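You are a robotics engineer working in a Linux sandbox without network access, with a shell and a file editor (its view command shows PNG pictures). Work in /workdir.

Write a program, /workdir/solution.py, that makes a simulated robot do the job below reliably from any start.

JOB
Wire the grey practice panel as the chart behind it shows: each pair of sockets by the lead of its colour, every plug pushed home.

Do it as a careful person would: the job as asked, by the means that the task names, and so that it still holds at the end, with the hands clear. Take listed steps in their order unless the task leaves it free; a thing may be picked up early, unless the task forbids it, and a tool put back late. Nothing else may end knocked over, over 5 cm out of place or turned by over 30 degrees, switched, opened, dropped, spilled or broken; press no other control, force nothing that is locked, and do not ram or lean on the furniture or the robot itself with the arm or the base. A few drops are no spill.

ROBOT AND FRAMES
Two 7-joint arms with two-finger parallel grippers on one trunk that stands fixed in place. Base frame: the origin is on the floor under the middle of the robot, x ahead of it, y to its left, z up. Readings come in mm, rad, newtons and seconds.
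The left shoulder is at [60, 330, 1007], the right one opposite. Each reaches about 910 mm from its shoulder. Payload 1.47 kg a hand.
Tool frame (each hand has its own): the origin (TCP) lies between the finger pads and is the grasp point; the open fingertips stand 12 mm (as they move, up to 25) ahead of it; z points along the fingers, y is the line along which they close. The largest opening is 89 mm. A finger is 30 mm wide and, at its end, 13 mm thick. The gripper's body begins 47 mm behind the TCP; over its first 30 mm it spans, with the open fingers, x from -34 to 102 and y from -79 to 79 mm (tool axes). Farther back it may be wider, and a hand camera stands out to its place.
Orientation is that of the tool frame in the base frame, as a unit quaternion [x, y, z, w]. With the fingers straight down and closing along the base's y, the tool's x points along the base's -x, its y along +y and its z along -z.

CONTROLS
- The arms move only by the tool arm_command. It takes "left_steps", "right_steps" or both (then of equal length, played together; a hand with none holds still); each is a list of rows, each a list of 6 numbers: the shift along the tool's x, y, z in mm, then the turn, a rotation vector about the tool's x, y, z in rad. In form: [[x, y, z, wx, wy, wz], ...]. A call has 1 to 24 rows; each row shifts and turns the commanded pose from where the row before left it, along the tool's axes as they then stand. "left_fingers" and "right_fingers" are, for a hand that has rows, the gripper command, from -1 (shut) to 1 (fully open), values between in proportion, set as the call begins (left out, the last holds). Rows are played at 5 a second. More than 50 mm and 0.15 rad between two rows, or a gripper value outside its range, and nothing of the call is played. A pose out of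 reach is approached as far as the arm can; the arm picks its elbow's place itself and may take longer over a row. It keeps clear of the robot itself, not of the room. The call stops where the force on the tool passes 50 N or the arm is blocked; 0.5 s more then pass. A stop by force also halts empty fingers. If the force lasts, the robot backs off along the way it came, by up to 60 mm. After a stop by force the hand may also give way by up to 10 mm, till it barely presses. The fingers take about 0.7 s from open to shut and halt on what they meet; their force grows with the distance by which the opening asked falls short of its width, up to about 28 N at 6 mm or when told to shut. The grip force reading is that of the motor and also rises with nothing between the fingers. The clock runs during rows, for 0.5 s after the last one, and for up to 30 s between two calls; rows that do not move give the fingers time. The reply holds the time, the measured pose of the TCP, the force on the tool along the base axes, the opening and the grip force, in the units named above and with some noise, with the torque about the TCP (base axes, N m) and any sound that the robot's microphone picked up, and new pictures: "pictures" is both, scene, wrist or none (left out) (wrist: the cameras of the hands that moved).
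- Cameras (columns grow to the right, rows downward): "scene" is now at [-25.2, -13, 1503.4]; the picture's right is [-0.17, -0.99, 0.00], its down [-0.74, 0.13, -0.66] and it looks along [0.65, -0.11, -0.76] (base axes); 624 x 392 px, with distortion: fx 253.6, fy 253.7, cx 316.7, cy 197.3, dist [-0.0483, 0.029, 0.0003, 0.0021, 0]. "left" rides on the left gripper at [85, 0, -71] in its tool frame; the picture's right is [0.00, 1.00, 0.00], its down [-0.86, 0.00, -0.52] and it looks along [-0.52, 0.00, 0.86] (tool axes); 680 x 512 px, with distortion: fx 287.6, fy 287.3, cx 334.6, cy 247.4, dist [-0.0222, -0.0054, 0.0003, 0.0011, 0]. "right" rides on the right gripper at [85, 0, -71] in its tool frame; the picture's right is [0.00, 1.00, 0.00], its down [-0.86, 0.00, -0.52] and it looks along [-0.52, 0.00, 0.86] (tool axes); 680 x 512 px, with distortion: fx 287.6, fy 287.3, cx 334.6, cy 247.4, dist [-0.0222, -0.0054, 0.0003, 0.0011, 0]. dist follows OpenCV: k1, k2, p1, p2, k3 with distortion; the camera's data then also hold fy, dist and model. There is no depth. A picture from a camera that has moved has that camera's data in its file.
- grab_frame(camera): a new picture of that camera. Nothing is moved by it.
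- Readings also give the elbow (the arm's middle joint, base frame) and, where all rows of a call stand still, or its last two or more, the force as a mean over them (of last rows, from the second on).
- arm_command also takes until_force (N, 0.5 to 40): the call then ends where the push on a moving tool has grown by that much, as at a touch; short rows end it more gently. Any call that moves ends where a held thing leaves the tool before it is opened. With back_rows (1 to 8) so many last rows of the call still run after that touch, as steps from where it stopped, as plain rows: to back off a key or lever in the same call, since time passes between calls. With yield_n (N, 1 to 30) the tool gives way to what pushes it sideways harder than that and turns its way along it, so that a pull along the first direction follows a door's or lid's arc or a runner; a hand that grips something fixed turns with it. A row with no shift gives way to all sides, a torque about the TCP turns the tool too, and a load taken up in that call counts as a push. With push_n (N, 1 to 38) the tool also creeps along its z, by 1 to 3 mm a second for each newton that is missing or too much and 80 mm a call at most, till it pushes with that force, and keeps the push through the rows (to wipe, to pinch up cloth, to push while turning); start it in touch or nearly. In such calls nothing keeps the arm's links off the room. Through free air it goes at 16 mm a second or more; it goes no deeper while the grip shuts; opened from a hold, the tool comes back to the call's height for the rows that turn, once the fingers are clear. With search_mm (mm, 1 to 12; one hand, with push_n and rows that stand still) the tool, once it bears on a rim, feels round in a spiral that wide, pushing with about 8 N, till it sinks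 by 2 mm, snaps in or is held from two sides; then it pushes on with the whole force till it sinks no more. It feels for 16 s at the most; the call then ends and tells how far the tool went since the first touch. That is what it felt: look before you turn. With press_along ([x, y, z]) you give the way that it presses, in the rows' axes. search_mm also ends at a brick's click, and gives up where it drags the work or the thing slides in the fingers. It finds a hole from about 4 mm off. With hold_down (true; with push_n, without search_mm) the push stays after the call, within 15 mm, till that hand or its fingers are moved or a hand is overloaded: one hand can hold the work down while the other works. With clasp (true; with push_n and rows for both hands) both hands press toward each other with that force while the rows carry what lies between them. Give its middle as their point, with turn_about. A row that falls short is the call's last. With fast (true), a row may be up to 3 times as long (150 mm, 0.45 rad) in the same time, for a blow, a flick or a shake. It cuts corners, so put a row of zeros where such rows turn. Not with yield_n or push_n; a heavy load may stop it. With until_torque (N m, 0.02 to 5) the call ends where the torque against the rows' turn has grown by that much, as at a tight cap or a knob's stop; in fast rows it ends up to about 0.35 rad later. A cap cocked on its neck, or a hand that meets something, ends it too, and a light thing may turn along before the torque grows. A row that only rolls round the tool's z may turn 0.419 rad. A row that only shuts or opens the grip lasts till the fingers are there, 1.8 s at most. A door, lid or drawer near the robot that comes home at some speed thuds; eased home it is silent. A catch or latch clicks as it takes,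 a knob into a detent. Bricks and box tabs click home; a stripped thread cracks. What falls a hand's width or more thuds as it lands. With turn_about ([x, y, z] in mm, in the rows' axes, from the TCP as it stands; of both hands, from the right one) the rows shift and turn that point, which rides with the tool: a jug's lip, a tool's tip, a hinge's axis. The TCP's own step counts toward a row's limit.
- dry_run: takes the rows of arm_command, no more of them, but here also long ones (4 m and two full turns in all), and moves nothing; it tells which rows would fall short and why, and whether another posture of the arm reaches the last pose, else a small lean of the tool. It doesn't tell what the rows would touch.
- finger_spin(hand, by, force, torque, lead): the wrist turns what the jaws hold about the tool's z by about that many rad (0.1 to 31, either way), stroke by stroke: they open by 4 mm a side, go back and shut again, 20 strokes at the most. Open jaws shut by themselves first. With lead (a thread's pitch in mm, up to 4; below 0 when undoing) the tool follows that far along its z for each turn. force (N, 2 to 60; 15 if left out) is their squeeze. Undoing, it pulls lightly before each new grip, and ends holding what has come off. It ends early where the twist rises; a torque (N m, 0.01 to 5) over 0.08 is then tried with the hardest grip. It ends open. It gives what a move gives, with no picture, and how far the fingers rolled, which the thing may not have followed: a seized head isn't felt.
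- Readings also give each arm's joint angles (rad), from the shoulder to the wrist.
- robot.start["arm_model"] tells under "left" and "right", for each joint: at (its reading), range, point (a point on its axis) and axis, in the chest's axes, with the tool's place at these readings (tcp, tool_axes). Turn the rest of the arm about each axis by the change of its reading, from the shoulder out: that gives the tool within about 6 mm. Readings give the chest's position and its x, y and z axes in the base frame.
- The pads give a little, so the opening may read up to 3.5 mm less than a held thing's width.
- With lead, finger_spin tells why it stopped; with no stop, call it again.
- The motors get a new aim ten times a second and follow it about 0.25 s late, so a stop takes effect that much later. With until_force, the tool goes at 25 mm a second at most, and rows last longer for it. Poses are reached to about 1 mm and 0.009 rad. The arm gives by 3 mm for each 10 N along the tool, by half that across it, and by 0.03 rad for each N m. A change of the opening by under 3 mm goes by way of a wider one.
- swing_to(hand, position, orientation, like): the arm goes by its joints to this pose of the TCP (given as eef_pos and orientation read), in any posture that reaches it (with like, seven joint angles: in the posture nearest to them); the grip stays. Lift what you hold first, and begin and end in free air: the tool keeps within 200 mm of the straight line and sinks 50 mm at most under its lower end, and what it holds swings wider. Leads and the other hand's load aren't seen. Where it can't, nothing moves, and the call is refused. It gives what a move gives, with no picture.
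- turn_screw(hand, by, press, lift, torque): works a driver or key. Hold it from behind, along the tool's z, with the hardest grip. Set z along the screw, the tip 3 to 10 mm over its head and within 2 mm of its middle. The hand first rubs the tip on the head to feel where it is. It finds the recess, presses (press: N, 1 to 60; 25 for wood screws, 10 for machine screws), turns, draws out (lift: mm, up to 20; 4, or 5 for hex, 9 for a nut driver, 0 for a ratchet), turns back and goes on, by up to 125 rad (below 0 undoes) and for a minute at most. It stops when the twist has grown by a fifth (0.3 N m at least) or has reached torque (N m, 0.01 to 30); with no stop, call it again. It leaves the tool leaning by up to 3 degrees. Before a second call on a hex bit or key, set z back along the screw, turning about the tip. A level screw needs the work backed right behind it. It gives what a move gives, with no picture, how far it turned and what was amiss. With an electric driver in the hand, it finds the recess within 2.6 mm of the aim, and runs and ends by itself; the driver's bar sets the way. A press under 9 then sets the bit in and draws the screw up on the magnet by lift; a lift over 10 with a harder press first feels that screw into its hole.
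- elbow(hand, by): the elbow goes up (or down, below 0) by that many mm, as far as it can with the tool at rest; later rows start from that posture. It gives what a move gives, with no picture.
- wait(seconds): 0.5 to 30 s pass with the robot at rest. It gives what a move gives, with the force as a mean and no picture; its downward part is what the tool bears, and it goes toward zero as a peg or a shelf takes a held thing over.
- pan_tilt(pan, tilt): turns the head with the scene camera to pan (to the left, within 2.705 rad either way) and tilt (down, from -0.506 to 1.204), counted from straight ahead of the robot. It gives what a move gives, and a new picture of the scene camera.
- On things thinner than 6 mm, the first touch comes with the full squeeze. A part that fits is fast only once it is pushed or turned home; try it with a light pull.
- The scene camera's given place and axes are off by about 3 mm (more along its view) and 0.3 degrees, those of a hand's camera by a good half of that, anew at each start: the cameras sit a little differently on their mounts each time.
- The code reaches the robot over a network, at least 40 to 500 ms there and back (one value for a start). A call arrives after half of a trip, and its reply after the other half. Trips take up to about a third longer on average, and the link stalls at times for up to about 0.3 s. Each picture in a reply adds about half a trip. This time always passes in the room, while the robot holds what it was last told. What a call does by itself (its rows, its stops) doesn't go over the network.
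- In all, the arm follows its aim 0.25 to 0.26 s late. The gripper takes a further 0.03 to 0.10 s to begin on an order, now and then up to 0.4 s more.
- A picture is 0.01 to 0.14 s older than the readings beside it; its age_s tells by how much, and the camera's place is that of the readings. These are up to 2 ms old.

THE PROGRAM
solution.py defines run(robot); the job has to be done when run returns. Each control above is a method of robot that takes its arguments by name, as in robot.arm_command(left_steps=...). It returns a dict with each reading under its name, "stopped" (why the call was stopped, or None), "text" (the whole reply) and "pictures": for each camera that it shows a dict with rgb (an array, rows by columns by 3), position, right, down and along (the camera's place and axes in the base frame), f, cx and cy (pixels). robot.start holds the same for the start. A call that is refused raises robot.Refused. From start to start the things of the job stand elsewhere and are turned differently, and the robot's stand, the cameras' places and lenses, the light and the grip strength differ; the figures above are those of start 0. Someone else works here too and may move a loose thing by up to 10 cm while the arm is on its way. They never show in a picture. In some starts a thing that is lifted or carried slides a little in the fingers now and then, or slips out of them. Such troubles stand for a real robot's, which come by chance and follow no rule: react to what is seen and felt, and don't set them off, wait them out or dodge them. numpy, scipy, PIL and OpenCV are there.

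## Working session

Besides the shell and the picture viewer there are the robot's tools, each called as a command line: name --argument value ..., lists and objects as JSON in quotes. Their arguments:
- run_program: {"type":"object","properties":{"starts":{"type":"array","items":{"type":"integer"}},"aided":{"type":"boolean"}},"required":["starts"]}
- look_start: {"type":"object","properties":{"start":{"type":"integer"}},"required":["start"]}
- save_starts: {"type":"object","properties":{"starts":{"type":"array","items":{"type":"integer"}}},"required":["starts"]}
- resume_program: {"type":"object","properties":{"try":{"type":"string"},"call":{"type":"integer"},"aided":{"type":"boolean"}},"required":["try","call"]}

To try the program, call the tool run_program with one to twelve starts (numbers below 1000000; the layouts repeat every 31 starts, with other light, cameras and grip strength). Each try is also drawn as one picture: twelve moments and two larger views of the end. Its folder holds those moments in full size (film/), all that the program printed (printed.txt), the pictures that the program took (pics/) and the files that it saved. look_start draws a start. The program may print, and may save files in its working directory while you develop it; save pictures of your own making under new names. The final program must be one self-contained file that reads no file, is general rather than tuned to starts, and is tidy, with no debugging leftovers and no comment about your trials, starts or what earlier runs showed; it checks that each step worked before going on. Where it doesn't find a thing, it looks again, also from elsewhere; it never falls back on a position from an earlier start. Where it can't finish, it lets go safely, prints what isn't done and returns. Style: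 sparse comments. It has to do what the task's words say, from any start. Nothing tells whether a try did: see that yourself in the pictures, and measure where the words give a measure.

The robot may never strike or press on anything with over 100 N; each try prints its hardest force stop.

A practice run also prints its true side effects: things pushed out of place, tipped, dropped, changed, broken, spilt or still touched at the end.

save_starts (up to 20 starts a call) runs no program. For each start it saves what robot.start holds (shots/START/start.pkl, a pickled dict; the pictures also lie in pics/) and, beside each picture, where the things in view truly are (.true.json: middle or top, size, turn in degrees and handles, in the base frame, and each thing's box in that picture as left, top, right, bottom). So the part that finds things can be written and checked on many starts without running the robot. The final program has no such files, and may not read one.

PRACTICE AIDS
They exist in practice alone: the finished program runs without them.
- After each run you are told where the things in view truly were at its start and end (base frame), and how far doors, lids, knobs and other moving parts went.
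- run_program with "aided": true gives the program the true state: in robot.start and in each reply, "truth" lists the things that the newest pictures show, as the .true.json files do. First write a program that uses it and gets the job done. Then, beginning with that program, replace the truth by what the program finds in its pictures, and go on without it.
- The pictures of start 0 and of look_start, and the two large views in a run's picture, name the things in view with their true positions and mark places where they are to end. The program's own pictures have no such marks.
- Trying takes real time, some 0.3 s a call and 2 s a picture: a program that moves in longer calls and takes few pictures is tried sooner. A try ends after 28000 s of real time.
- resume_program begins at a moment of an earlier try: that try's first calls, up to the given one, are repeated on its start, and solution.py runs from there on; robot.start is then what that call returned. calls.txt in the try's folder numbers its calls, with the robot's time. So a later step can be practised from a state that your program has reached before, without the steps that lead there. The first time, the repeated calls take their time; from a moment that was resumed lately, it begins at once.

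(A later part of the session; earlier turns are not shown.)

run_program --starts '[47]' --aided true

```text
start 47: the program ran to its end; ended at 122 s after 47 calls; force stops 0; side effects: none; picture: runs/022_start47/film.png
truly, at the start (base frame, mm): blue lead middle [384.0, 240.0, 743.0]; blue plug middle [477.0, 277.0, 746.0], turned -78.0 degrees; blue plug middle [484.0, 242.0, 746.0], turned -78.0 degrees; red lead middle [389.0, 162.0, 743.0]; red plug middle [488.0, 178.0, 746.0], turned -91.0 degrees; red plug middle [487.0, 143.0, 746.0], turned -91.0 degrees; yellow lead middle [392.0, 59.0, 743.0]; yellow plug middle [487.0, 91.0, 746.0], turned -82.0 degrees; yellow plug middle [492.0, 56.0, 746.0], turned -82.0 degrees; orange lead middle [367.0, -2.0, 743.0]; orange plug middle [466.0, 11.0, 746.0], turned -92.0 degrees; orange plug middle [465.0, -24.0, 746.0], turned -92.0 degrees; green lead middle [433.0, -178.0, 743.0]; green plug middle [505.0, -109.0, 746.0], turned -56.0 degrees; green plug middle [525.0, -138.0, 746.0], turned -56.0 degrees; brass spacer middle [378.0, 415.0, 749.0], turned -90.0 degrees
truly, at the end (base frame, mm): blue lead middle [384.0, 240.0, 743.0]; blue plug middle [477.0, 277.0, 746.0], turned -78.0 degrees; blue plug middle [484.0, 242.0, 746.0], turned -78.0 degrees; red lead middle [389.0, 162.0, 743.0]; red plug middle [488.0, 178.0, 746.0], turned -91.0 degrees; red plug middle [487.0, 143.0, 746.0], turned -91.0 degrees; yellow lead middle [392.0, 59.0, 743.0]; yellow plug middle [487.0, 91.0, 746.0], turned -82.0 degrees; yellow plug middle [492.0, 56.0, 746.0], turned -82.0 degrees; orange lead middle [367.0, -2.0, 743.0]; orange plug middle [466.0, 11.0, 746.0], turned -92.0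 degrees; orange plug middle [465.0, -24.0, 746.0], turned -92.0 degrees; green lead middle [433.0, -178.0, 743.0]; green plug middle [505.0, -109.0, 746.0], turned -56.0 degrees; green plug middle [525.0, -138.0, 746.0], turned -56.0 degrees; brass spacer middle [378.0, 415.0, 749.0], turned -90.0 degrees
 1.326, 0.597, 1.274, -2.714] [163.1, -115.7, 1186.4]
at [ 420.5 -329.4  989.2] [ 0.702 -0.475 -0.599  2.346 -0.288  1.213 -3.056] [5.3, -414.2, 1284.7]
 swung 5.0 [ 420.5 -329.   989. ] [-2.281, 0.525, 2.419, 2.337, -0.368, 1.246, -2.979] [14.3, -437.5, 1280.3] None
   3 [-1.84, 0.485, 1.805, 2.58, -0.677, 0.812, -2.81] [76.8, -460.4, 1271.9]
   2 [-1.744, 0.492, 2.354, 1.93, -0.346, 1.564, -2.648] [76.0, -442.3, 1283.9]
   1 [-1.676, 0.213, 2.347, 1.777, -0.152, 1.524, -2.443] [95.4, -360.7, 1298.2]
   5 [-1.676, -0.449, 2.424, 1.799, 0.344, 1.014, -2.536] [112.3, -172.7, 1252.5]
   4 [-1.941, -0.709, 2.478, 1.37, 0.44, 1.211, -2.637] [170.7, -134.5, 1204.0]
at [ 600.7 -330.   991.1] [ 2.066 -0.785 -1.62   1.642 -0.787  1.485 -3.072] [205.7, -488.4, 1211.5]
 swung 4.6 [ 600.3 -329.5  991.1] [-1.075, 0.798, 1.534, 1.642, -0.801, 1.491, -3.061] [206.0, -491.4, 1207.4] None
   2 [-1.04, 0.956, 1.309, 1.854, -1.012, 1.201, -2.958] [227.4, -517.3, 1165.4]
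   4 [-1.381, 0.695, 2.192, 1.88, -0.553, 1.691, -2.705] [133.3, -483.7, 1251.4]
   3 [-1.264, 0.389, 2.08, 1.773, -0.328, 1.569, -2.293] [129.9, -399.1, 1289.6]
   4 [-1.473, -0.579, 2.138, 1.784, 0.546, 1.089, -2.672] [83.5, -141.6, 1235.8]
   3 [-2.028, -0.888, 2.262, 1.19, 0.66, 1.34, -2.85] [206.9, -125.2, 1167.2]
at [470.7 199.5 988. ] [ 1.707 -0.482 -1.211  2.101 -0.471  1.267 -3.063] [126.0, 443.7, 1276.2]
 swung 4.5 [470.3 199.5 988.6] [-1.382, 0.553, 1.913, 2.094, -0.536, 1.304, -3.011] [134.5, 455.9, 1262.3] None
   2 [-1.091, 0.73, 1.475, 2.297, -0.911, 0.998, -2.786] [198.5, 481.7, 1220.7]
   3 [-1.405, 0.709, 2.215, 1.901, -0.555, 1.691, -2.878] [130.3, 489.0, 1251.8]
   2 [-1.321, 0.356, 2.11, 1.775, -0.302, 1.555, -2.323] [122.1, 391.7, 1291.6]
   4 [-1.47, -0.557, 2.152, 1.805, 0.527, 1.075, -2.651] [85.5, 148.6, 1238.9]
   4 [-1.838, -0.817, 2.269, 1.312, 0.625, 1.29, -2.728] [158.9, 112.6, 1180.5]
at [422.1 300.5 991. ] [ 0.806 -0.469 -0.627  2.33  -0.283  1.22  -3.067] [14.9, 417.8, 1284.7]
 swung 4.5 [422.  300.4 990.9] [-2.189, 0.525, 2.402, 2.325, -0.36, 1.246, -2.995] [24.9, 441.0, 1280.5] None
   2 [-1.724, 0.496, 1.78, 2.574, -0.695, 0.813, -2.794] [91.5, 465.0, 1271.0]
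   1 [-1.693, 0.511, 2.325, 1.918, -0.37, 1.585, -2.712] [87.2, 444.2, 1279.6]
   1 [-1.59, 0.236, 2.281, 1.777, -0.175, 1.524, -2.426] [98.9, 366.1, 1301.0]
   1 [-1.656, -0.454, 2.395, 1.806, 0.356, 1.021, -2.543] [108.8, 171.0, 1251.8]
   2 [-1.92, -0.737, 2.44, 1.346, 0.476, 1.229, -2.649] [165.7, 127.5, 1195.4]
```

```bash
cd /workdir && ls && cat p2_arm.py && cat build.py
```

```text
bl.py
build.py
crop.py
devlib.py
dv.py
e1.py
e2.py
e3.py
e4.py
e5.py
e6.py
ed.py
el.py
fk.py
fl.py
geo.py
holds.py
hv.py
hv2.py
hv3.py
hv4.py
hv5.py
jt.py
land.py
lay.py
lib0.py
mont.py
mp.py
nt.sh
old012
old014
old016
old019
p1_vis.py
p2_arm.py
p3_plan.py
p4_job.py
pics
pv.py
rp.py
runs
shots
sm.py
sol016.py
solution.py
sp.py
start0
t1.py
t10.py
t11.py
t12.py
t13.py
t14.py
t15.py
t16.py
t17.py
t18.py
t19.py
t2.py
t20.py
t21.py
t22.py
t23.py
t24.py
t25.py
t26.py
t27.py
t28.py
t3.py
t4.py
t5.py
t6.py
t7.py
t8.py
t9.py
tile.py
v
x_force.py
x_test.py
x_test2.py


SHOULDERS = {'left': np.array([60., 330.]), 'right': np.array([60., -330.])}
SHUT, OPEN = 0., 20.
POSTURE = [-.18, -.71, 0, 2.47, 0, 1.39, -2.28]     # parked: elbow up, wrist clear of its stop


def tool_axes(yaw, pitch=0.):
    """Fingers down and the camera behind them, then pitched forward and turned by yaw."""
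    return Rotation.from_euler('ZY', [yaw, 180 - pitch], degrees=True).as_matrix()


class Pose:
    def __init__(self, point, yaw=0., pitch=0.):
        self.point, self.yaw, self.pitch = np.array(point, float), float(yaw), float(pitch)

    def shifted(self, shift):
        return Pose(self.point + shift, self.yaw, self.pitch)

    def at_height(self, z):
        return Pose([*self.point[:2], z], self.yaw, self.pitch)


class Hand:
    """One arm. Its yaw is counted without wrapping, as the wrist can turn more than half a turn."""

    def __init__(self, robot, side, readings):
        self.robot, self.side, self.readings = robot, side, readings
        self.outward = 1 if side == 'left' else -1
        self.mount = np.zeros(6)
        self.yaw = 0.

    def read(self, name):
        return self.readings[f'{self.side}_{name}']

    @property
    def axes(self):
        return Rotation.from_quat(self.read('orientation')).as_matrix()

    @property
    def pose(self):
        _, across, along = self.axes.T
        yaw = self.yaw + wrap(heading_of(across) - 90 - self.yaw)
        return Pose(self.read('eef_pos'), yaw, np.degrees(np.arctan2(along @ direction(yaw), -along[2])))

    def off(self, pose):
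        return float(np.linalg.norm(self.pose.point - pose.point))

    def rows(self, path, step, turn):
        last, axes, rows = self.pose, self.axes, []
        for goal in path:
            change = np.array([goal.yaw - last.yaw, goal.pitch - last.pitch])
            shift = goal.point - last.point
            count = int(np.ceil(max(np.linalg.norm(shift) / step, np.linalg.norm(change) / turn, .1)))
            for i in range(1, count + 1):
                new = tool_axes(*(change * i / count + [last.yaw, last.pitch]))
                rows.append([*(shift / count @ axes), *Rotation.from_matrix(axes.T @ new).as_rotvec()])
                axes = new
            last = goal
        return np.array(rows).reshape(-1, 6)

    def play(self, rows, opening=None, **options):
        for first in range(0, len(rows), 24):
            order = {f'{self.side}_steps': np.asarray(rows[first:first + 24], float).tolist()}
            if opening is not None:
                order[f'{self.side}_fingers'] = opening / 44.5 - 1
            reply = self.robot.arm_command(**order, **options)
            self.readings.update(reply)
            self.yaw = self.pose.yaw
            if reply['stopped']:
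                break
        return reply

    def move(self, *path, step=40., rest=1, opening=None, **options):
        """Follows the path; tells whether it got through without a stop."""
        rows = np.r_[self.rows(path, step, 6.5), np.zeros((rest, 6))]
        reply = self.play(rows, opening, **options)
        dev.moved(self, path[-1], reply, options)  #D
        return not reply['stopped']

    def settle(self, goal, within=1., **options):
        """Takes out what is left of the way to a pose."""
        for _ in range(3):
            turn = Rotation.from_matrix(self.axes.T @ tool_axes(goal.yaw, goal.pitch)).magnitude()
            if self.off(goal) < within and turn < .015:
                break
            if not self.move(goal, step=10, rest=0, **options):
                return False
        return self.off(goal) < within + 1.5

    def grip(self, opening):
        self.play(np.zeros((3, 6)), opening)
        return self.read('grip_width')

    def reaches(self, *path):
        answer = self.robot.dry_run(**{f'{self.side}_steps': self.rows(path, 1000, 45).tolist()})
        dev.note('dry', self.side, answer['text'][:150])  #D
        return 'fall short' not in answer['text']

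    def distance(self, point):
        return float(np.linalg.norm(point[:2] - SHOULDERS[self.side]))

    def yaw_for(self, point, heading):
        """The heading as a yaw on the side to which the wrist is free to turn."""
        bearing = heading_of(point[..., :2] - SHOULDERS[self.side])
        return bearing + self.outward * ((self.outward * (heading - bearing) + 32) % 360 - 32)

    def pulled_in(self, pose, reach=640.):
        """The pose, brought sideways toward the shoulder if it is too far from it."""
        ahead = pose.point[0] - SHOULDERS[self.side][0]
        room = np.sqrt(max(reach ** 2 - ahead ** 2, 0))
        middle = SHOULDERS[self.side][1]
        return pose.shifted([0, np.clip(pose.point[1], middle - room, middle + room) - pose.point[1], 0])

    def look(self):
        reply = self.robot.grab_frame(camera=self.side)
        dev.pic()  #D
        return View(reply['pictures'][self.side], self.pose.point, self.axes,
                    max(self.read('grip_width'), 0), self.mount)

    def look_from(self, pose, opening=SHUT):
        self.move(pose, rest=3, opening=opening)
        return self.look()

    def rise(self, z=TABLE + 200):
        if self.pose.point[2] < z - 10:
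            self.move(self.pose.at_height(z), step=25, rest=0)

    def awkward(self):
        """Whether the shoulder has wound up or the elbow has swung outward, where a wall may stand."""
        shoulder = SHOULDERS[self.side]
        outward = direction(heading_of(self.pose.point[:2] - shoulder) + 90 * self.outward)[:2]
        return abs(self.read('joint angles')[0]) > 1.9 or (self.read('elbow')[:2] - shoulder) @ outward > 200

    def park(self):
        home = Pose([330, 380 * self.outward, TABLE + 290], 60 * self.outward)
        if np.abs(np.subtract(self.read('joint angles'), POSTURE)).max() < .2:
            return
        self.rise(TABLE + 250)
        orientation = Rotation.from_matrix(tool_axes(home.yaw)).as_quat()
        try:
            self.readings.update(self.robot.swing_to(hand=self.side, position=home.point.tolist(),
                                                     orientation=orientation.tolist(), like=POSTURE))
            self.yaw = home.yaw
            dev.note('  swung', self.side, self.pose.point, self.read('joint angles'), self.readings['stopped'], self.readings['text'][-200:].replace('\n', '|'))  #D
        except self.robot.Refused:
            import traceback; dev.note('REFUSED', traceback.format_exc()[-200:])  #D
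            self.move(home, rest=0)
import sys,re
parts=['p1_vis.py','p2_arm.py']+[a for a in sys.argv[1:] if a.endswith('.py')]
if len(parts)==2: parts+=['p3_plan.py','p4_job.py']
s=''.join(open(p).read() for p in parts)
if 'final' in sys.argv: s=''.join(l for l in s.splitlines(True) if not l.rstrip().endswith('#D'))
else: s+=open('devlib.py').read()
open('solution.py','w').write(s)
compile(s,'solution.py','exec'); print(len(s.splitlines()),'lines')
```

```bash
cd /workdir && cat p4_job.py
```

```text
SURVEY = (((-150, 100, 220), 15), ((-150, -100, 220), 15), ((-45, 0, 220), -10))
TURNED = (((-160, 100, 220), -28, 15), ((-160, -100, 220), 28, 15), ((-60, 0, 220), 0, 0),
          ((-70, 0, 140), 0, 10))
LIGHT, PULL = 4., 4.                # N
PUSHES = (13., 18., 23.)
AIM = 1.                            # the hand sinks by this much as it pushes
HOPS = (((0, 0), (2.3, 0), (-2.3, 0), (0, 2.3), (0, -2.3), (0, -5)),      # for each row: left and up
        ((0, 0), (0, -2.3), (0, 2.3), (2.3, 0), (-2.3, 0), (0, -5)))


class Unfinished(Exception):
    pass


class Move:
    """A hand takes a lead by a grip, toward a socket; if not direct, it only lays it down nearer."""

    def __init__(self, cost, hand, grip, socket, direct, route):
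        self.cost, self.hand, self.grip = cost, hand, grip
        self.socket, self.direct, self.route = socket, direct, route


class Job:
    def __init__(self, robot):
        readings = dict(robot.start)
        self.hands = [Hand(robot, side, readings) for side in SHOULDERS]
        self.hand = self.hands[1]
        self.panel = self.markings = self.bench = self.scene = None
        self.wiring, self.order = {}, []
        self.heard, self.snapped, self.unchecked = set(), set(), set()
        self.pushed, self.shifted, self.stuck, self.failures = [], [], [], []

    def use(self, hand):
        for other in self.hands:
            if other is not hand:
                other.park()
        self.hand = hand
        return hand

    def nearest(self, point):
        return min(self.hands, key=lambda hand: hand.distance(point))

    def find_panel(self):
        for y in (0, -220, 220):
            hand = self.use(self.hands[int(y < 0)] if y else self.hand)
            view = hand.look_from(Pose([420, y, TABLE + 230], 0, 20))
            score, panel = search_panel([view], np.arange(440, 780, 2.5), y + np.arange(-300, 300, 2.5),
                                        np.arange(-30, 31.))
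            if score > 4:
                self.panel = fit_panel([view], panel, lift=.3)[0]
                return
        raise Unfinished('the panel was not found')

    def set_up(self):
        for hand in self.hands:
            hand.park()
        self.find_panel()
        for hand in sorted(self.hands, key=lambda hand: hand is not self.hand):
            views = self.calibrate(self.use(hand))
        self.bench = Bench(self.panel, find_tapes(views[:3], self.panel))
        self.markings = Markings(views, self.panel)
        for x, y, z in ((-110, 0, 360), (-150, 60, 400), (-80, -60, 340), (-180, 0, 330)):
            self.wiring = read_chart(self.look([x, y, z], 0, 55))
            if self.wiring:
                return
        raise Unfinished('the chart could not be read')

    def look(self, place, yaw, pitch):
        pose = Pose(self.panel.world(place), self.panel.heading + yaw, pitch)
        return self.hand.look_from(self.hand.pulled_in(pose))

    def calibrate(self, hand):
        for _ in range(3):
            views = [self.look(*pose) for pose in TURNED]
            mount, panel, misfit = fit_mount(views, self.panel)
            dev.note('mount', hand.side, mount[:3], mount[3:] * 100, misfit, panel.world([65, 0, 0]), panel.heading)  #D
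            if misfit < .3:
                hand.mount, self.panel = mount, panel
                for view in views:
                    view.origin, view.axes = view.mounted(mount)
                return views
            self.find_panel()
        raise Unfinished('the sockets could not be measured')

    def follow_panel(self, views):
        likeness, panel = self.markings.follow(views, self.panel)
        if likeness < .8:
            likeness, panel = self.markings.search(views, self.panel)
        dev.note('  likeness', likeness)  #D
        if likeness > .7:
            self.panel = panel

    def survey(self, aside, back=65.):
        poses = [Pose(self.panel.world([x - back * (y != 0), y + aside, z]), self.panel.heading, pitch)
                 for (x, y, z), pitch in SURVEY]
        if max(self.hand.distance(pose.point) for pose in poses) > 720:
            self.use(self.nearest(poses[2].point))
        hand = self.hand
        if hand.awkward():
            hand.park()
        shift = max((hand.pulled_in(pose, 670).point - pose.point for pose in poses), key=np.linalg.norm)
        poses[:2] = sorted(poses[:2], key=lambda pose: abs(pose.point[1] - hand.pose.point[1]))
        views = [hand.look_from(pose.shifted(shift)) for pose in poses]
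        for view in views:
            view.hide_tapes(self.bench.tapes)
        self.follow_panel(views)
        self.scene = scene = Scene(views, self.panel, self.bench, self.wiring, self.snapped)
        excess = scene.excess()
        flush = {socket for socket in excess if excess[socket] < (1.5 if socket in self.pushed else .7)}
        self.snapped = {socket for socket in flush | (self.snapped - set(excess))
                        if socket in self.heard and socket in scene.seated and scene.gap(socket) < 3.5}
        self.unchecked -= set(excess)
        dev.note('SURVEY', self.panel.world([65, 0, 0]), self.panel.heading, 'seated', ' '.join('%d%d:%.1f/%.1f/%.2f' % (*s, excess.get(s, np.nan), self.scene.gap(s), p.score) for s, p in self.scene.seated.items()))  #D
        dev.note('  loose', ' '.join('%s(%d,%d,%.1f h%d t%d %.2f)' % (COLOURS[p.colour][0], *self.panel.local(p.centre), p.heading, p.tilt, p.score) for ps in self.scene.loose.values() for p in ps))  #D
        dev.store('scene', panel=[*self.panel.origin, self.panel.heading], mounts={h.side: h.mount for h in self.hands}, tapes=self.bench.tapes, front=[*self.bench.front.origin, self.bench.front.heading], snapped=set(self.snapped), wiring=self.wiring, leads=self.scene.leads, plugs=[(p.colour, p.centre, p.axis, p.score) for p in self.scene.plugs])  #D

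    def open_ends(self):
        return [(k, socket) for k, sockets in self.wiring.items() for socket in sockets
                if socket not in self.snapped]

    def queue(self):
        """The leads yet to be wired, in order; one that is begun is finished first."""
        seated = {k: sum(socket in self.scene.seated for socket in sockets) for k, sockets in self.wiring.items()}
        begun, untouched = ([k for k in seated if seated[k] == count] for count in (1, 0))
        return [*begun, *best_order(self.scene, untouched)]

    def moves(self):
        """All that could be done next, the best first. A lead's lower plug goes in before its upper."""
        scene, moves = self.scene, []
        for rank, k in enumerate(self.order):
            socket = next(socket for socket in self.wiring[k] if socket not in scene.seated)
            base = 2 * (rank > 0) + .3 * rank
            for plug in scene.loose[k]:
                grip = grip_on(scene, plug)
                cost = base + 1.5 * max(.75 - plug.score, 0)
                if abs(plug.tilt) < 28:
                    moves += self.by_each_hand(cost + sum(scene.snags(plug).values()), grip, socket, True)
                moves += self.by_each_hand(cost + 1.1 + abs(plug.tilt) / 100, grip, socket, False)
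            for plug in (scene.loose[k] or [None]) * (rank < 2):
                for grip in cable_grips(scene, k, plug):
                    moves += self.by_each_hand(base + (1.3 if plug else 1.8), grip, socket, False)
        return sorted((move for move in moves if move.cost < 9), key=lambda move: move.cost)

    def by_each_hand(self, cost, grip, socket, direct):
        cost += grip.cost + .7 * sum(k == grip.colour and np.linalg.norm(place - grip.target) < 12
                                     for k, place in self.failures)
        cost += .2 * self.shifted.count(socket) * (not direct)
        ends = self.wiring[grip.colour]
        first = not any(end in self.scene.seated for end in ends)

        # A twisted lead hangs close to the face, where a later plug would pinch it.
        left, right = sorted(col for _, col in ends)
        overhangs = not first and any((0, col) not in self.scene.seated for col in range(left, right + 1))
        moves = []
        for hand in self.hands:
            reach = hand.distance(grip.pose.point)
            if direct:
                reach = max(reach, hand.distance(self.seat(socket).point))
            if reach < 760:
                extra, route = flight(self.scene, grip, hand) if direct and first else (0, [])
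                extra += max(reach - 640, 0) / 500 + .3 * (reach > 715) + .05 * (hand is not self.hand)
                turn = abs(hand.yaw_for(grip.pose.point, grip.pose.yaw) - self.panel.heading)
                extra += turn / 500 + 2 * (turn > 200 and overhangs and grip.plug is not None)
                moves.append(Move(cost + extra, hand, grip, socket, direct, route))
        return moves

    def seat(self, socket, reach=REACH):
        """The hand's pose with a held plug home in a socket."""
        return Pose(self.panel.socket(socket) + [-HOME - BACK, 0, reach] @ self.panel.axes, self.panel.heading)

    def feasible(self, move):
        hand = self.use(move.hand)
        grip = move.grip.turn_to(hand.yaw_for(move.grip.pose.point, move.grip.pose.yaw))
        path = [grip.entry.at_height(TABLE + 200), grip.entry, grip.pose, grip.exit.at_height(CARRY)]
        if move.direct:
            seat = self.seat(move.socket)
            path += [*move.route, seat.at_height(CARRY + 25), seat.shifted(8 * self.panel.axes[0])]
        return hand.reaches(*path)

    def work(self):
        looks = itertools.cycle([(170, 65), (-170, 65), (0, 0), (170, -60), (-170, -60), (0, 110)])
        idle = 0
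        self.survey(0)
        for _ in range(60):
            if not self.open_ends():
                if not self.unchecked or idle > 2:
                    return
                idle += 1
                self.survey(np.clip(self.scene.across(self.panel.socket(min(self.unchecked))), -100, 100)
                            + 45 * (idle - 2), 0)
                continue
            proud = [socket for _, socket in self.open_ends() if socket in self.scene.seated
                     and self.pushed.count(socket) < 4]
            if proud:
                self.push_again(proud[0])
                self.unchecked = set(SOCKETS)
                self.survey(0, 0)
                continue
            self.order = self.queue()
            if not self.order:
                raise Unfinished('not every plug would go home')
            dev.note('  order', ''.join(COLOURS[k][0] for k in self.order), [(COLOURS[p.colour][0], int(self.scene.across(p.centre)), {COLOURS[k][0]: round(float(v), 1) for k, v in self.scene.snags(p).items() if v}) for ps in self.scene.loose.values() for p in ps if any(self.scene.snags(p).values())])  #D
            move = next((move for move in self.moves()[:12] if self.feasible(move)), None)
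            if move is None or (idle < 2 and not self.scene.loose[self.order[0]]):
                idle += 1
                if idle > 12:
                    raise Unfinished('no way to take the remaining plugs was found')
                self.bench.margin = 15 if idle <= 6 else 130
                self.survey(*next(looks))
                continue
            idle = 0
            aside = self.carry_out(move)
            self.unchecked = set(SOCKETS)
            self.survey(np.clip(aside / 2, -110, 110), 65 if self.open_ends() else 0)
        raise Unfinished('too many tries')

    def carry_out(self, move):
        """Makes a move; tells how far aside the next plug is to be looked for."""
        hand, k, scene = move.hand, move.grip.colour, self.scene
        dev.note('MOVE', COLOURS[k], move.socket, hand.side, 'direct' if move.direct else 'shift', 'plug' if move.grip.plug else 'cable', move.cost, self.panel.local(move.grip.target), 'yaw %.0f' % move.grip.pose.yaw, [tuple(self.panel.local(p.point)[:2].astype(int).tolist()) for p in move.route[1::2]])  #D
        grip = self.look_closer(move)
        done = grip is not None and self.take(grip)
        if done:
            reach = float((grip.target - hand.pose.point) @ hand.axes[:, 2])
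            if move.direct and 11.5 < hand.read('grip_width') < 14.2:
                done = self.plug_in(grip, move, reach)
            else:
                done = self.lay_aside(grip, move.socket, reach)
                self.shifted.append(move.socket)
        if not done:
            dev.note('FAILED')  #D
            self.failures.append((k, (grip or move.grip).target))
        last = hand.pose.point
        self.let_go()
        if move.socket not in self.snapped:
            return scene.across(last)
        if move.route:
            return scene.across(move.route[-2].point)
        return next((scene.across(plug.centre) for later in self.order if later != k
                     for plug in scene.loose[later]), 0)

    def look_closer(self, move):
        """The grip as planned again with a view from above it; None if the lead is no longer there."""
        hand, grip, views = move.hand, move.grip, list(self.scene.views)
        k = grip.colour
        for _ in range(2):
            above = Pose([*grip.pose.point[:2], max(CARRY, grip.pose.point[2] + 70)], grip.pose.yaw)
            hand.move(above.at_height(max(above.point[2], TABLE + 190)), rest=0, opening=OPEN)
            views.append(hand.look_from(above, OPEN))
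            views[-1].hide_tapes(self.bench.tapes)
            self.scene = Scene(views, self.panel, self.bench, self.wiring, self.snapped)
            if grip.plug:
                grips = [grip_on(self.scene, plug) for plug in self.scene.loose[k] if plug.shows_in(views[-1])]
            else:
                grips = [new for plug in self.scene.loose[k] or [None] for new in cable_grips(self.scene, k, plug)]
            grips = [new for new in grips if np.linalg.norm(new.target - grip.target) < 20 and new.cost < 9]
            if not grips:
                return None
            new = min(grips, key=lambda new: new.cost + np.linalg.norm(new.target - grip.target) / 20
                      + abs(wrap(new.pose.yaw - grip.pose.yaw)) / 90)
            turn = wrap(new.pose.yaw - grip.pose.yaw)
            dev.note('  closer', new.target - grip.target, 'turn', float(turn), 'pitch', new.pose.pitch, 'cost', float(grip.cost), float(new.cost), 'entry', frame_of(new.pose) @ (new.entry.point - new.pose.point), 'exit', frame_of(new.pose) @ (new.exit.point - new.pose.point), 'z', new.pose.point[2], new.plug and new.plug.score)  #D
            if new.cost > max(grip.cost + .6, 1.3):
                return None
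            grip = new.turn_to(grip.pose.yaw + turn)
            if abs(turn) < 12:
                return grip
            if not hand.reaches(grip.entry, grip.pose):
                return None
        return None

    def take(self, grip):
        hand = self.hand
        above = grip.entry.at_height(hand.pose.point[2])
        ready = grip.entry.at_height(max(grip.entry.point[2], grip.pose.point[2] + 17))
        if not (hand.move(above, ready, rest=0, until_force=LIGHT) and hand.settle(ready, until_force=LIGHT)):
            return False
        hand.move(grip.entry, grip.over, grip.pose, step=10, rest=0, until_force=LIGHT)
        if hand.off(grip.pose) < 4:
            width = hand.grip(SHUT)
            dev.note('  width', width)  #D
            if (4 < width < 14.6) if grip.plug else (.8 < width < 6):
                return True
            hand.grip(OPEN)
        if np.linalg.norm((hand.pose.point - grip.entry.point)[:2]) > 4:
            hand.move(hand.pose.at_height(grip.over.point[2]), grip.entry, rest=0, until_force=LIGHT)
        return False

    def carry(self, grip, *path):
        """Draws the held lead out and along the path. Where it catches, it is brought back."""
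        hand = self.hand
        height = max(CARRY, grip.pose.point[2] + 40)
        lifted = Pose([*grip.exit.point[:2], height], grip.exit.yaw)
        clear = lifted.shifted(-max(self.panel.local(lifted.point)[0] + 60, 0) * self.panel.axes[0])
        force = min(PULL + sum(k == grip.colour for k, _ in self.failures) / 2, 7)
        hand.move(hand.pose.shifted(2.5 * UP), rest=0)
        start = [pose.at_height(max(pose.point[2], hand.pose.point[2])) for pose in (grip.over, grip.exit)]
        if all(self.pull(pose, force) or self.pull(pose, force) for pose in [*start, lifted, clear, *path]):
            return True
        if self.holds():
            here = hand.pose
            if np.linalg.norm((here.point - grip.exit.point)[:2]) > 30 and here.point[2] > height - 45:
                level = max(height, here.point[2])
                hand.move(*(pose.at_height(level) for pose in (here, clear, lifted)), rest=0, until_force=PULL + 3)
            hand.move(Pose([*hand.pose.point[:2], grip.pose.point[2]], hand.pose.yaw, grip.pose.pitch),
                      rest=0, until_force=LIGHT)
        return False

    def pull(self, pose, force):
        hand = self.hand
        there = hand.off(pose) < 2.5 and abs(pose.yaw - hand.pose.yaw) < 5
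        return self.holds() and (there or hand.move(pose, rest=0, until_force=force)) and self.holds()

    def holds(self):
        return self.hand.read('grip_width') > .8

    def spot_for(self, grip, socket, reach):
        hands = [self.hand, self.nearest(self.seat(socket).point)]
        yaw = None if grip.plug else self.hand.pose.yaw
        spot = free_spot(self.scene, grip, hands, socket, yaw)
        dev.note('  spot', self.panel.local(spot.point), spot.yaw)  #D
        return spot.at_height(TABLE + max(TIP + 1, reach + (BARREL if grip.plug else CABLE)))

    def lay_aside(self, grip, socket, reach):
        spot = self.spot_for(grip, socket, reach)
        if not self.carry(grip, spot.at_height(CARRY)):
            return False
        self.hand.move(spot, rest=0, until_force=LIGHT)
        return True

    def plug_in(self, grip, move, reach):
        hand, socket = self.hand, move.socket
        near = self.seat(socket, reach).shifted(-23 * self.panel.axes[0])
        way = way_to_socket(self.scene, grip.colour, near, self.stuck.count(socket) % 2)
        dev.note('  side', self.panel.axes @ (way[1].point - near.point), 'reach', reach)  #D
        if not self.carry(grip, *move.route, way[0]):
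            return False
        if hand.move(*way[1:], until_force=PULL) and self.holds():
            hand.settle(near, until_force=PULL)
            if hand.off(near) < 6 and self.find_hole(socket, reach):
                return True
        if self.holds():
            spot = self.spot_for(grip, socket, reach)
            way_out = way[::-1] if hand.off(near) < 20 else way[1::-1] if hand.off(way[0]) > 30 else []
            hand.move(*way_out, spot.at_height(CARRY), rest=0, until_force=PULL + 3)
            hand.move(hand.pose.at_height(spot.point[2]), rest=0, until_force=LIGHT)
        return False

    def line_up(self, socket, reach):
        """The hand's pose with the held plug home; None if the plug sits badly or the panel has moved."""
        hand, panel = self.hand, self.panel
        hand.play(np.zeros((1, 6)))
        view = hand.look()
        hold = held_plug(view, hand.pose.point + hand.axes @ [-BACK, 0, reach], hand.axes)
        seen, agreeing = fit_panel([view], panel, lift=20)
        moved = (seen.socket(socket) - panel.socket(socket)) * [1, 1, 0] * (agreeing > 15)
        dev.note('  hold', hold and np.array(hold), 'rims', agreeing, panel.axes @ moved)  #D
        if hold is None or np.linalg.norm(moved) > (6 if agreeing > 25 else 9):
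            return None
        slip, aside, rise = hold
        pitch = np.clip(-rise, -6 * (hand.distance(hand.pose.point) < 660), 6) * (abs(rise) > 3)
        pin = tool_axes(panel.heading, pitch) @ [-BACK - slip - PIN, aside * (agreeing > 15), reach - rise]
        return Pose(panel.socket(socket) + moved + [PIN - HOME, 0, AIM] @ panel.axes - pin, panel.heading, pitch)

    def short_of(self, home):
        return float((home.point - self.hand.pose.point) @ self.panel.axes[0])

    def push(self, socket, line, home, force):
        """Pushes along a line into a socket; tells whether the plug was heard to snap home."""
        hand, ahead = self.hand, self.panel.axes[0]
        goal = line.shifted(ahead * ((home.point - line.point) @ ahead + 12))
        reply = hand.play(hand.rows([goal], 2, 6.5), until_force=force)
        dev.moved(hand, goal, reply, force)  #D
        dev.note('  push', self.short_of(home), self.panel.axes @ (hand.pose.point - line.point))  #D
        if 'snap' in reply['text'] and self.short_of(home) < 8:
            self.heard.add(socket)
            self.snapped.add(socket)
        return socket in self.snapped

    def find_hole(self, socket, reach):
        """Tries the pin at its socket's middle, then round it; tells whether it went in."""
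        hand = self.hand
        for left, up in HOPS[socket[0]]:
            home = self.line_up(socket, reach)
            if home is None:
                break
            line = start = home.shifted([-23, left, up] @ self.panel.axes)
            hand.settle(line, until_force=PULL)
            if hand.off(line) > 5:
                continue
            for force in PUSHES:
                if self.push(socket, line, home, force):
                    return True
                if self.short_of(home) > 12 or not (home := self.line_up(socket, reach)) or self.short_of(home) > 9.5:
                    break
                if force == PUSHES[-1]:
                    self.stuck.append(socket)
                    hand.move(start, step=5, rest=0)
                    return False

                # The plug has jammed askew; let go, it straightens in its socket.
                hand.grip(OPEN - 3)
                if hand.grip(SHUT) < 11:
                    return False
                line = hand.pose
            hand.move(start, step=5, rest=0)
        return False

    def push_again(self, socket):
        """Takes a plug that stands in its socket once more and pushes it home."""
        ahead, plug = self.panel.axes[0], self.scene.seated[socket]
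        plug.centre = self.panel.socket(socket) - (HOME + 1 + max(self.scene.gap(socket), 0)) * ahead
        grip = Grip(self.scene, plug.colour, plug.centre - BACK * ahead, self.panel.heading, 0, plug)
        hand = self.use(self.nearest(grip.pose.point))
        dev.note('PUSH AGAIN', socket, grip.cost, frame_of(grip.pose) @ (grip.entry.point - grip.pose.point))  #D
        hand.move(grip.entry.at_height(TABLE + 190), rest=0, opening=OPEN)
        if self.take(grip):
            self.push(socket, hand.pose, self.seat(socket), PUSHES[min(self.pushed.count(socket), 2)])
        self.pushed.append(socket)
        self.let_go()

    def come_free(self):
        """Opens the fingers and lifts them; where a cable clings, tries again wider and from beside."""
        hand = self.hand
        start = hand.pose
        for n in range(7):
            if hand.read('grip_width') < OPEN + 8 * n - 3:
                hand.grip(OPEN + 8 * n)
            if n:
                beside = start.shifted(15 * direction(start.yaw + 90 + 90 * n))
                hand.move(start.shifted(5 * UP), beside, rest=0, until_force=LIGHT)
            top = hand.pose.at_height(max(hand.pose.point[2], TABLE + 190))
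            if hand.move(top, rest=0, until_force=LIGHT + n / 2) and hand.grip(SHUT) < .8:
                return True
        hand.grip(OPEN)
        return False

    def let_go(self):
        if not self.come_free():
            raise Unfinished('a cable clings to the fingers')

    def finish(self):
        hand = self.hand
        if (hand.pose.point[2] > TABLE + 180 and not self.holds()) or self.come_free():
            hand.park()


def run(robot):
    job = Job(robot)
    try:
        job.set_up()
        job.work()
        print('All ten plugs are home.')
    except Exception as trouble:
        import traceback; dev.note(traceback.format_exc())  #D
        left = [f'{COLOURS[k]} in {("lower", "upper")[row]} socket {col + 1}' for k, (row, col) in job.open_ends()]
        print(f'Stopped: {trouble}. Not done: {", ".join(left) or "all leads"}.')
    job.finish()
```

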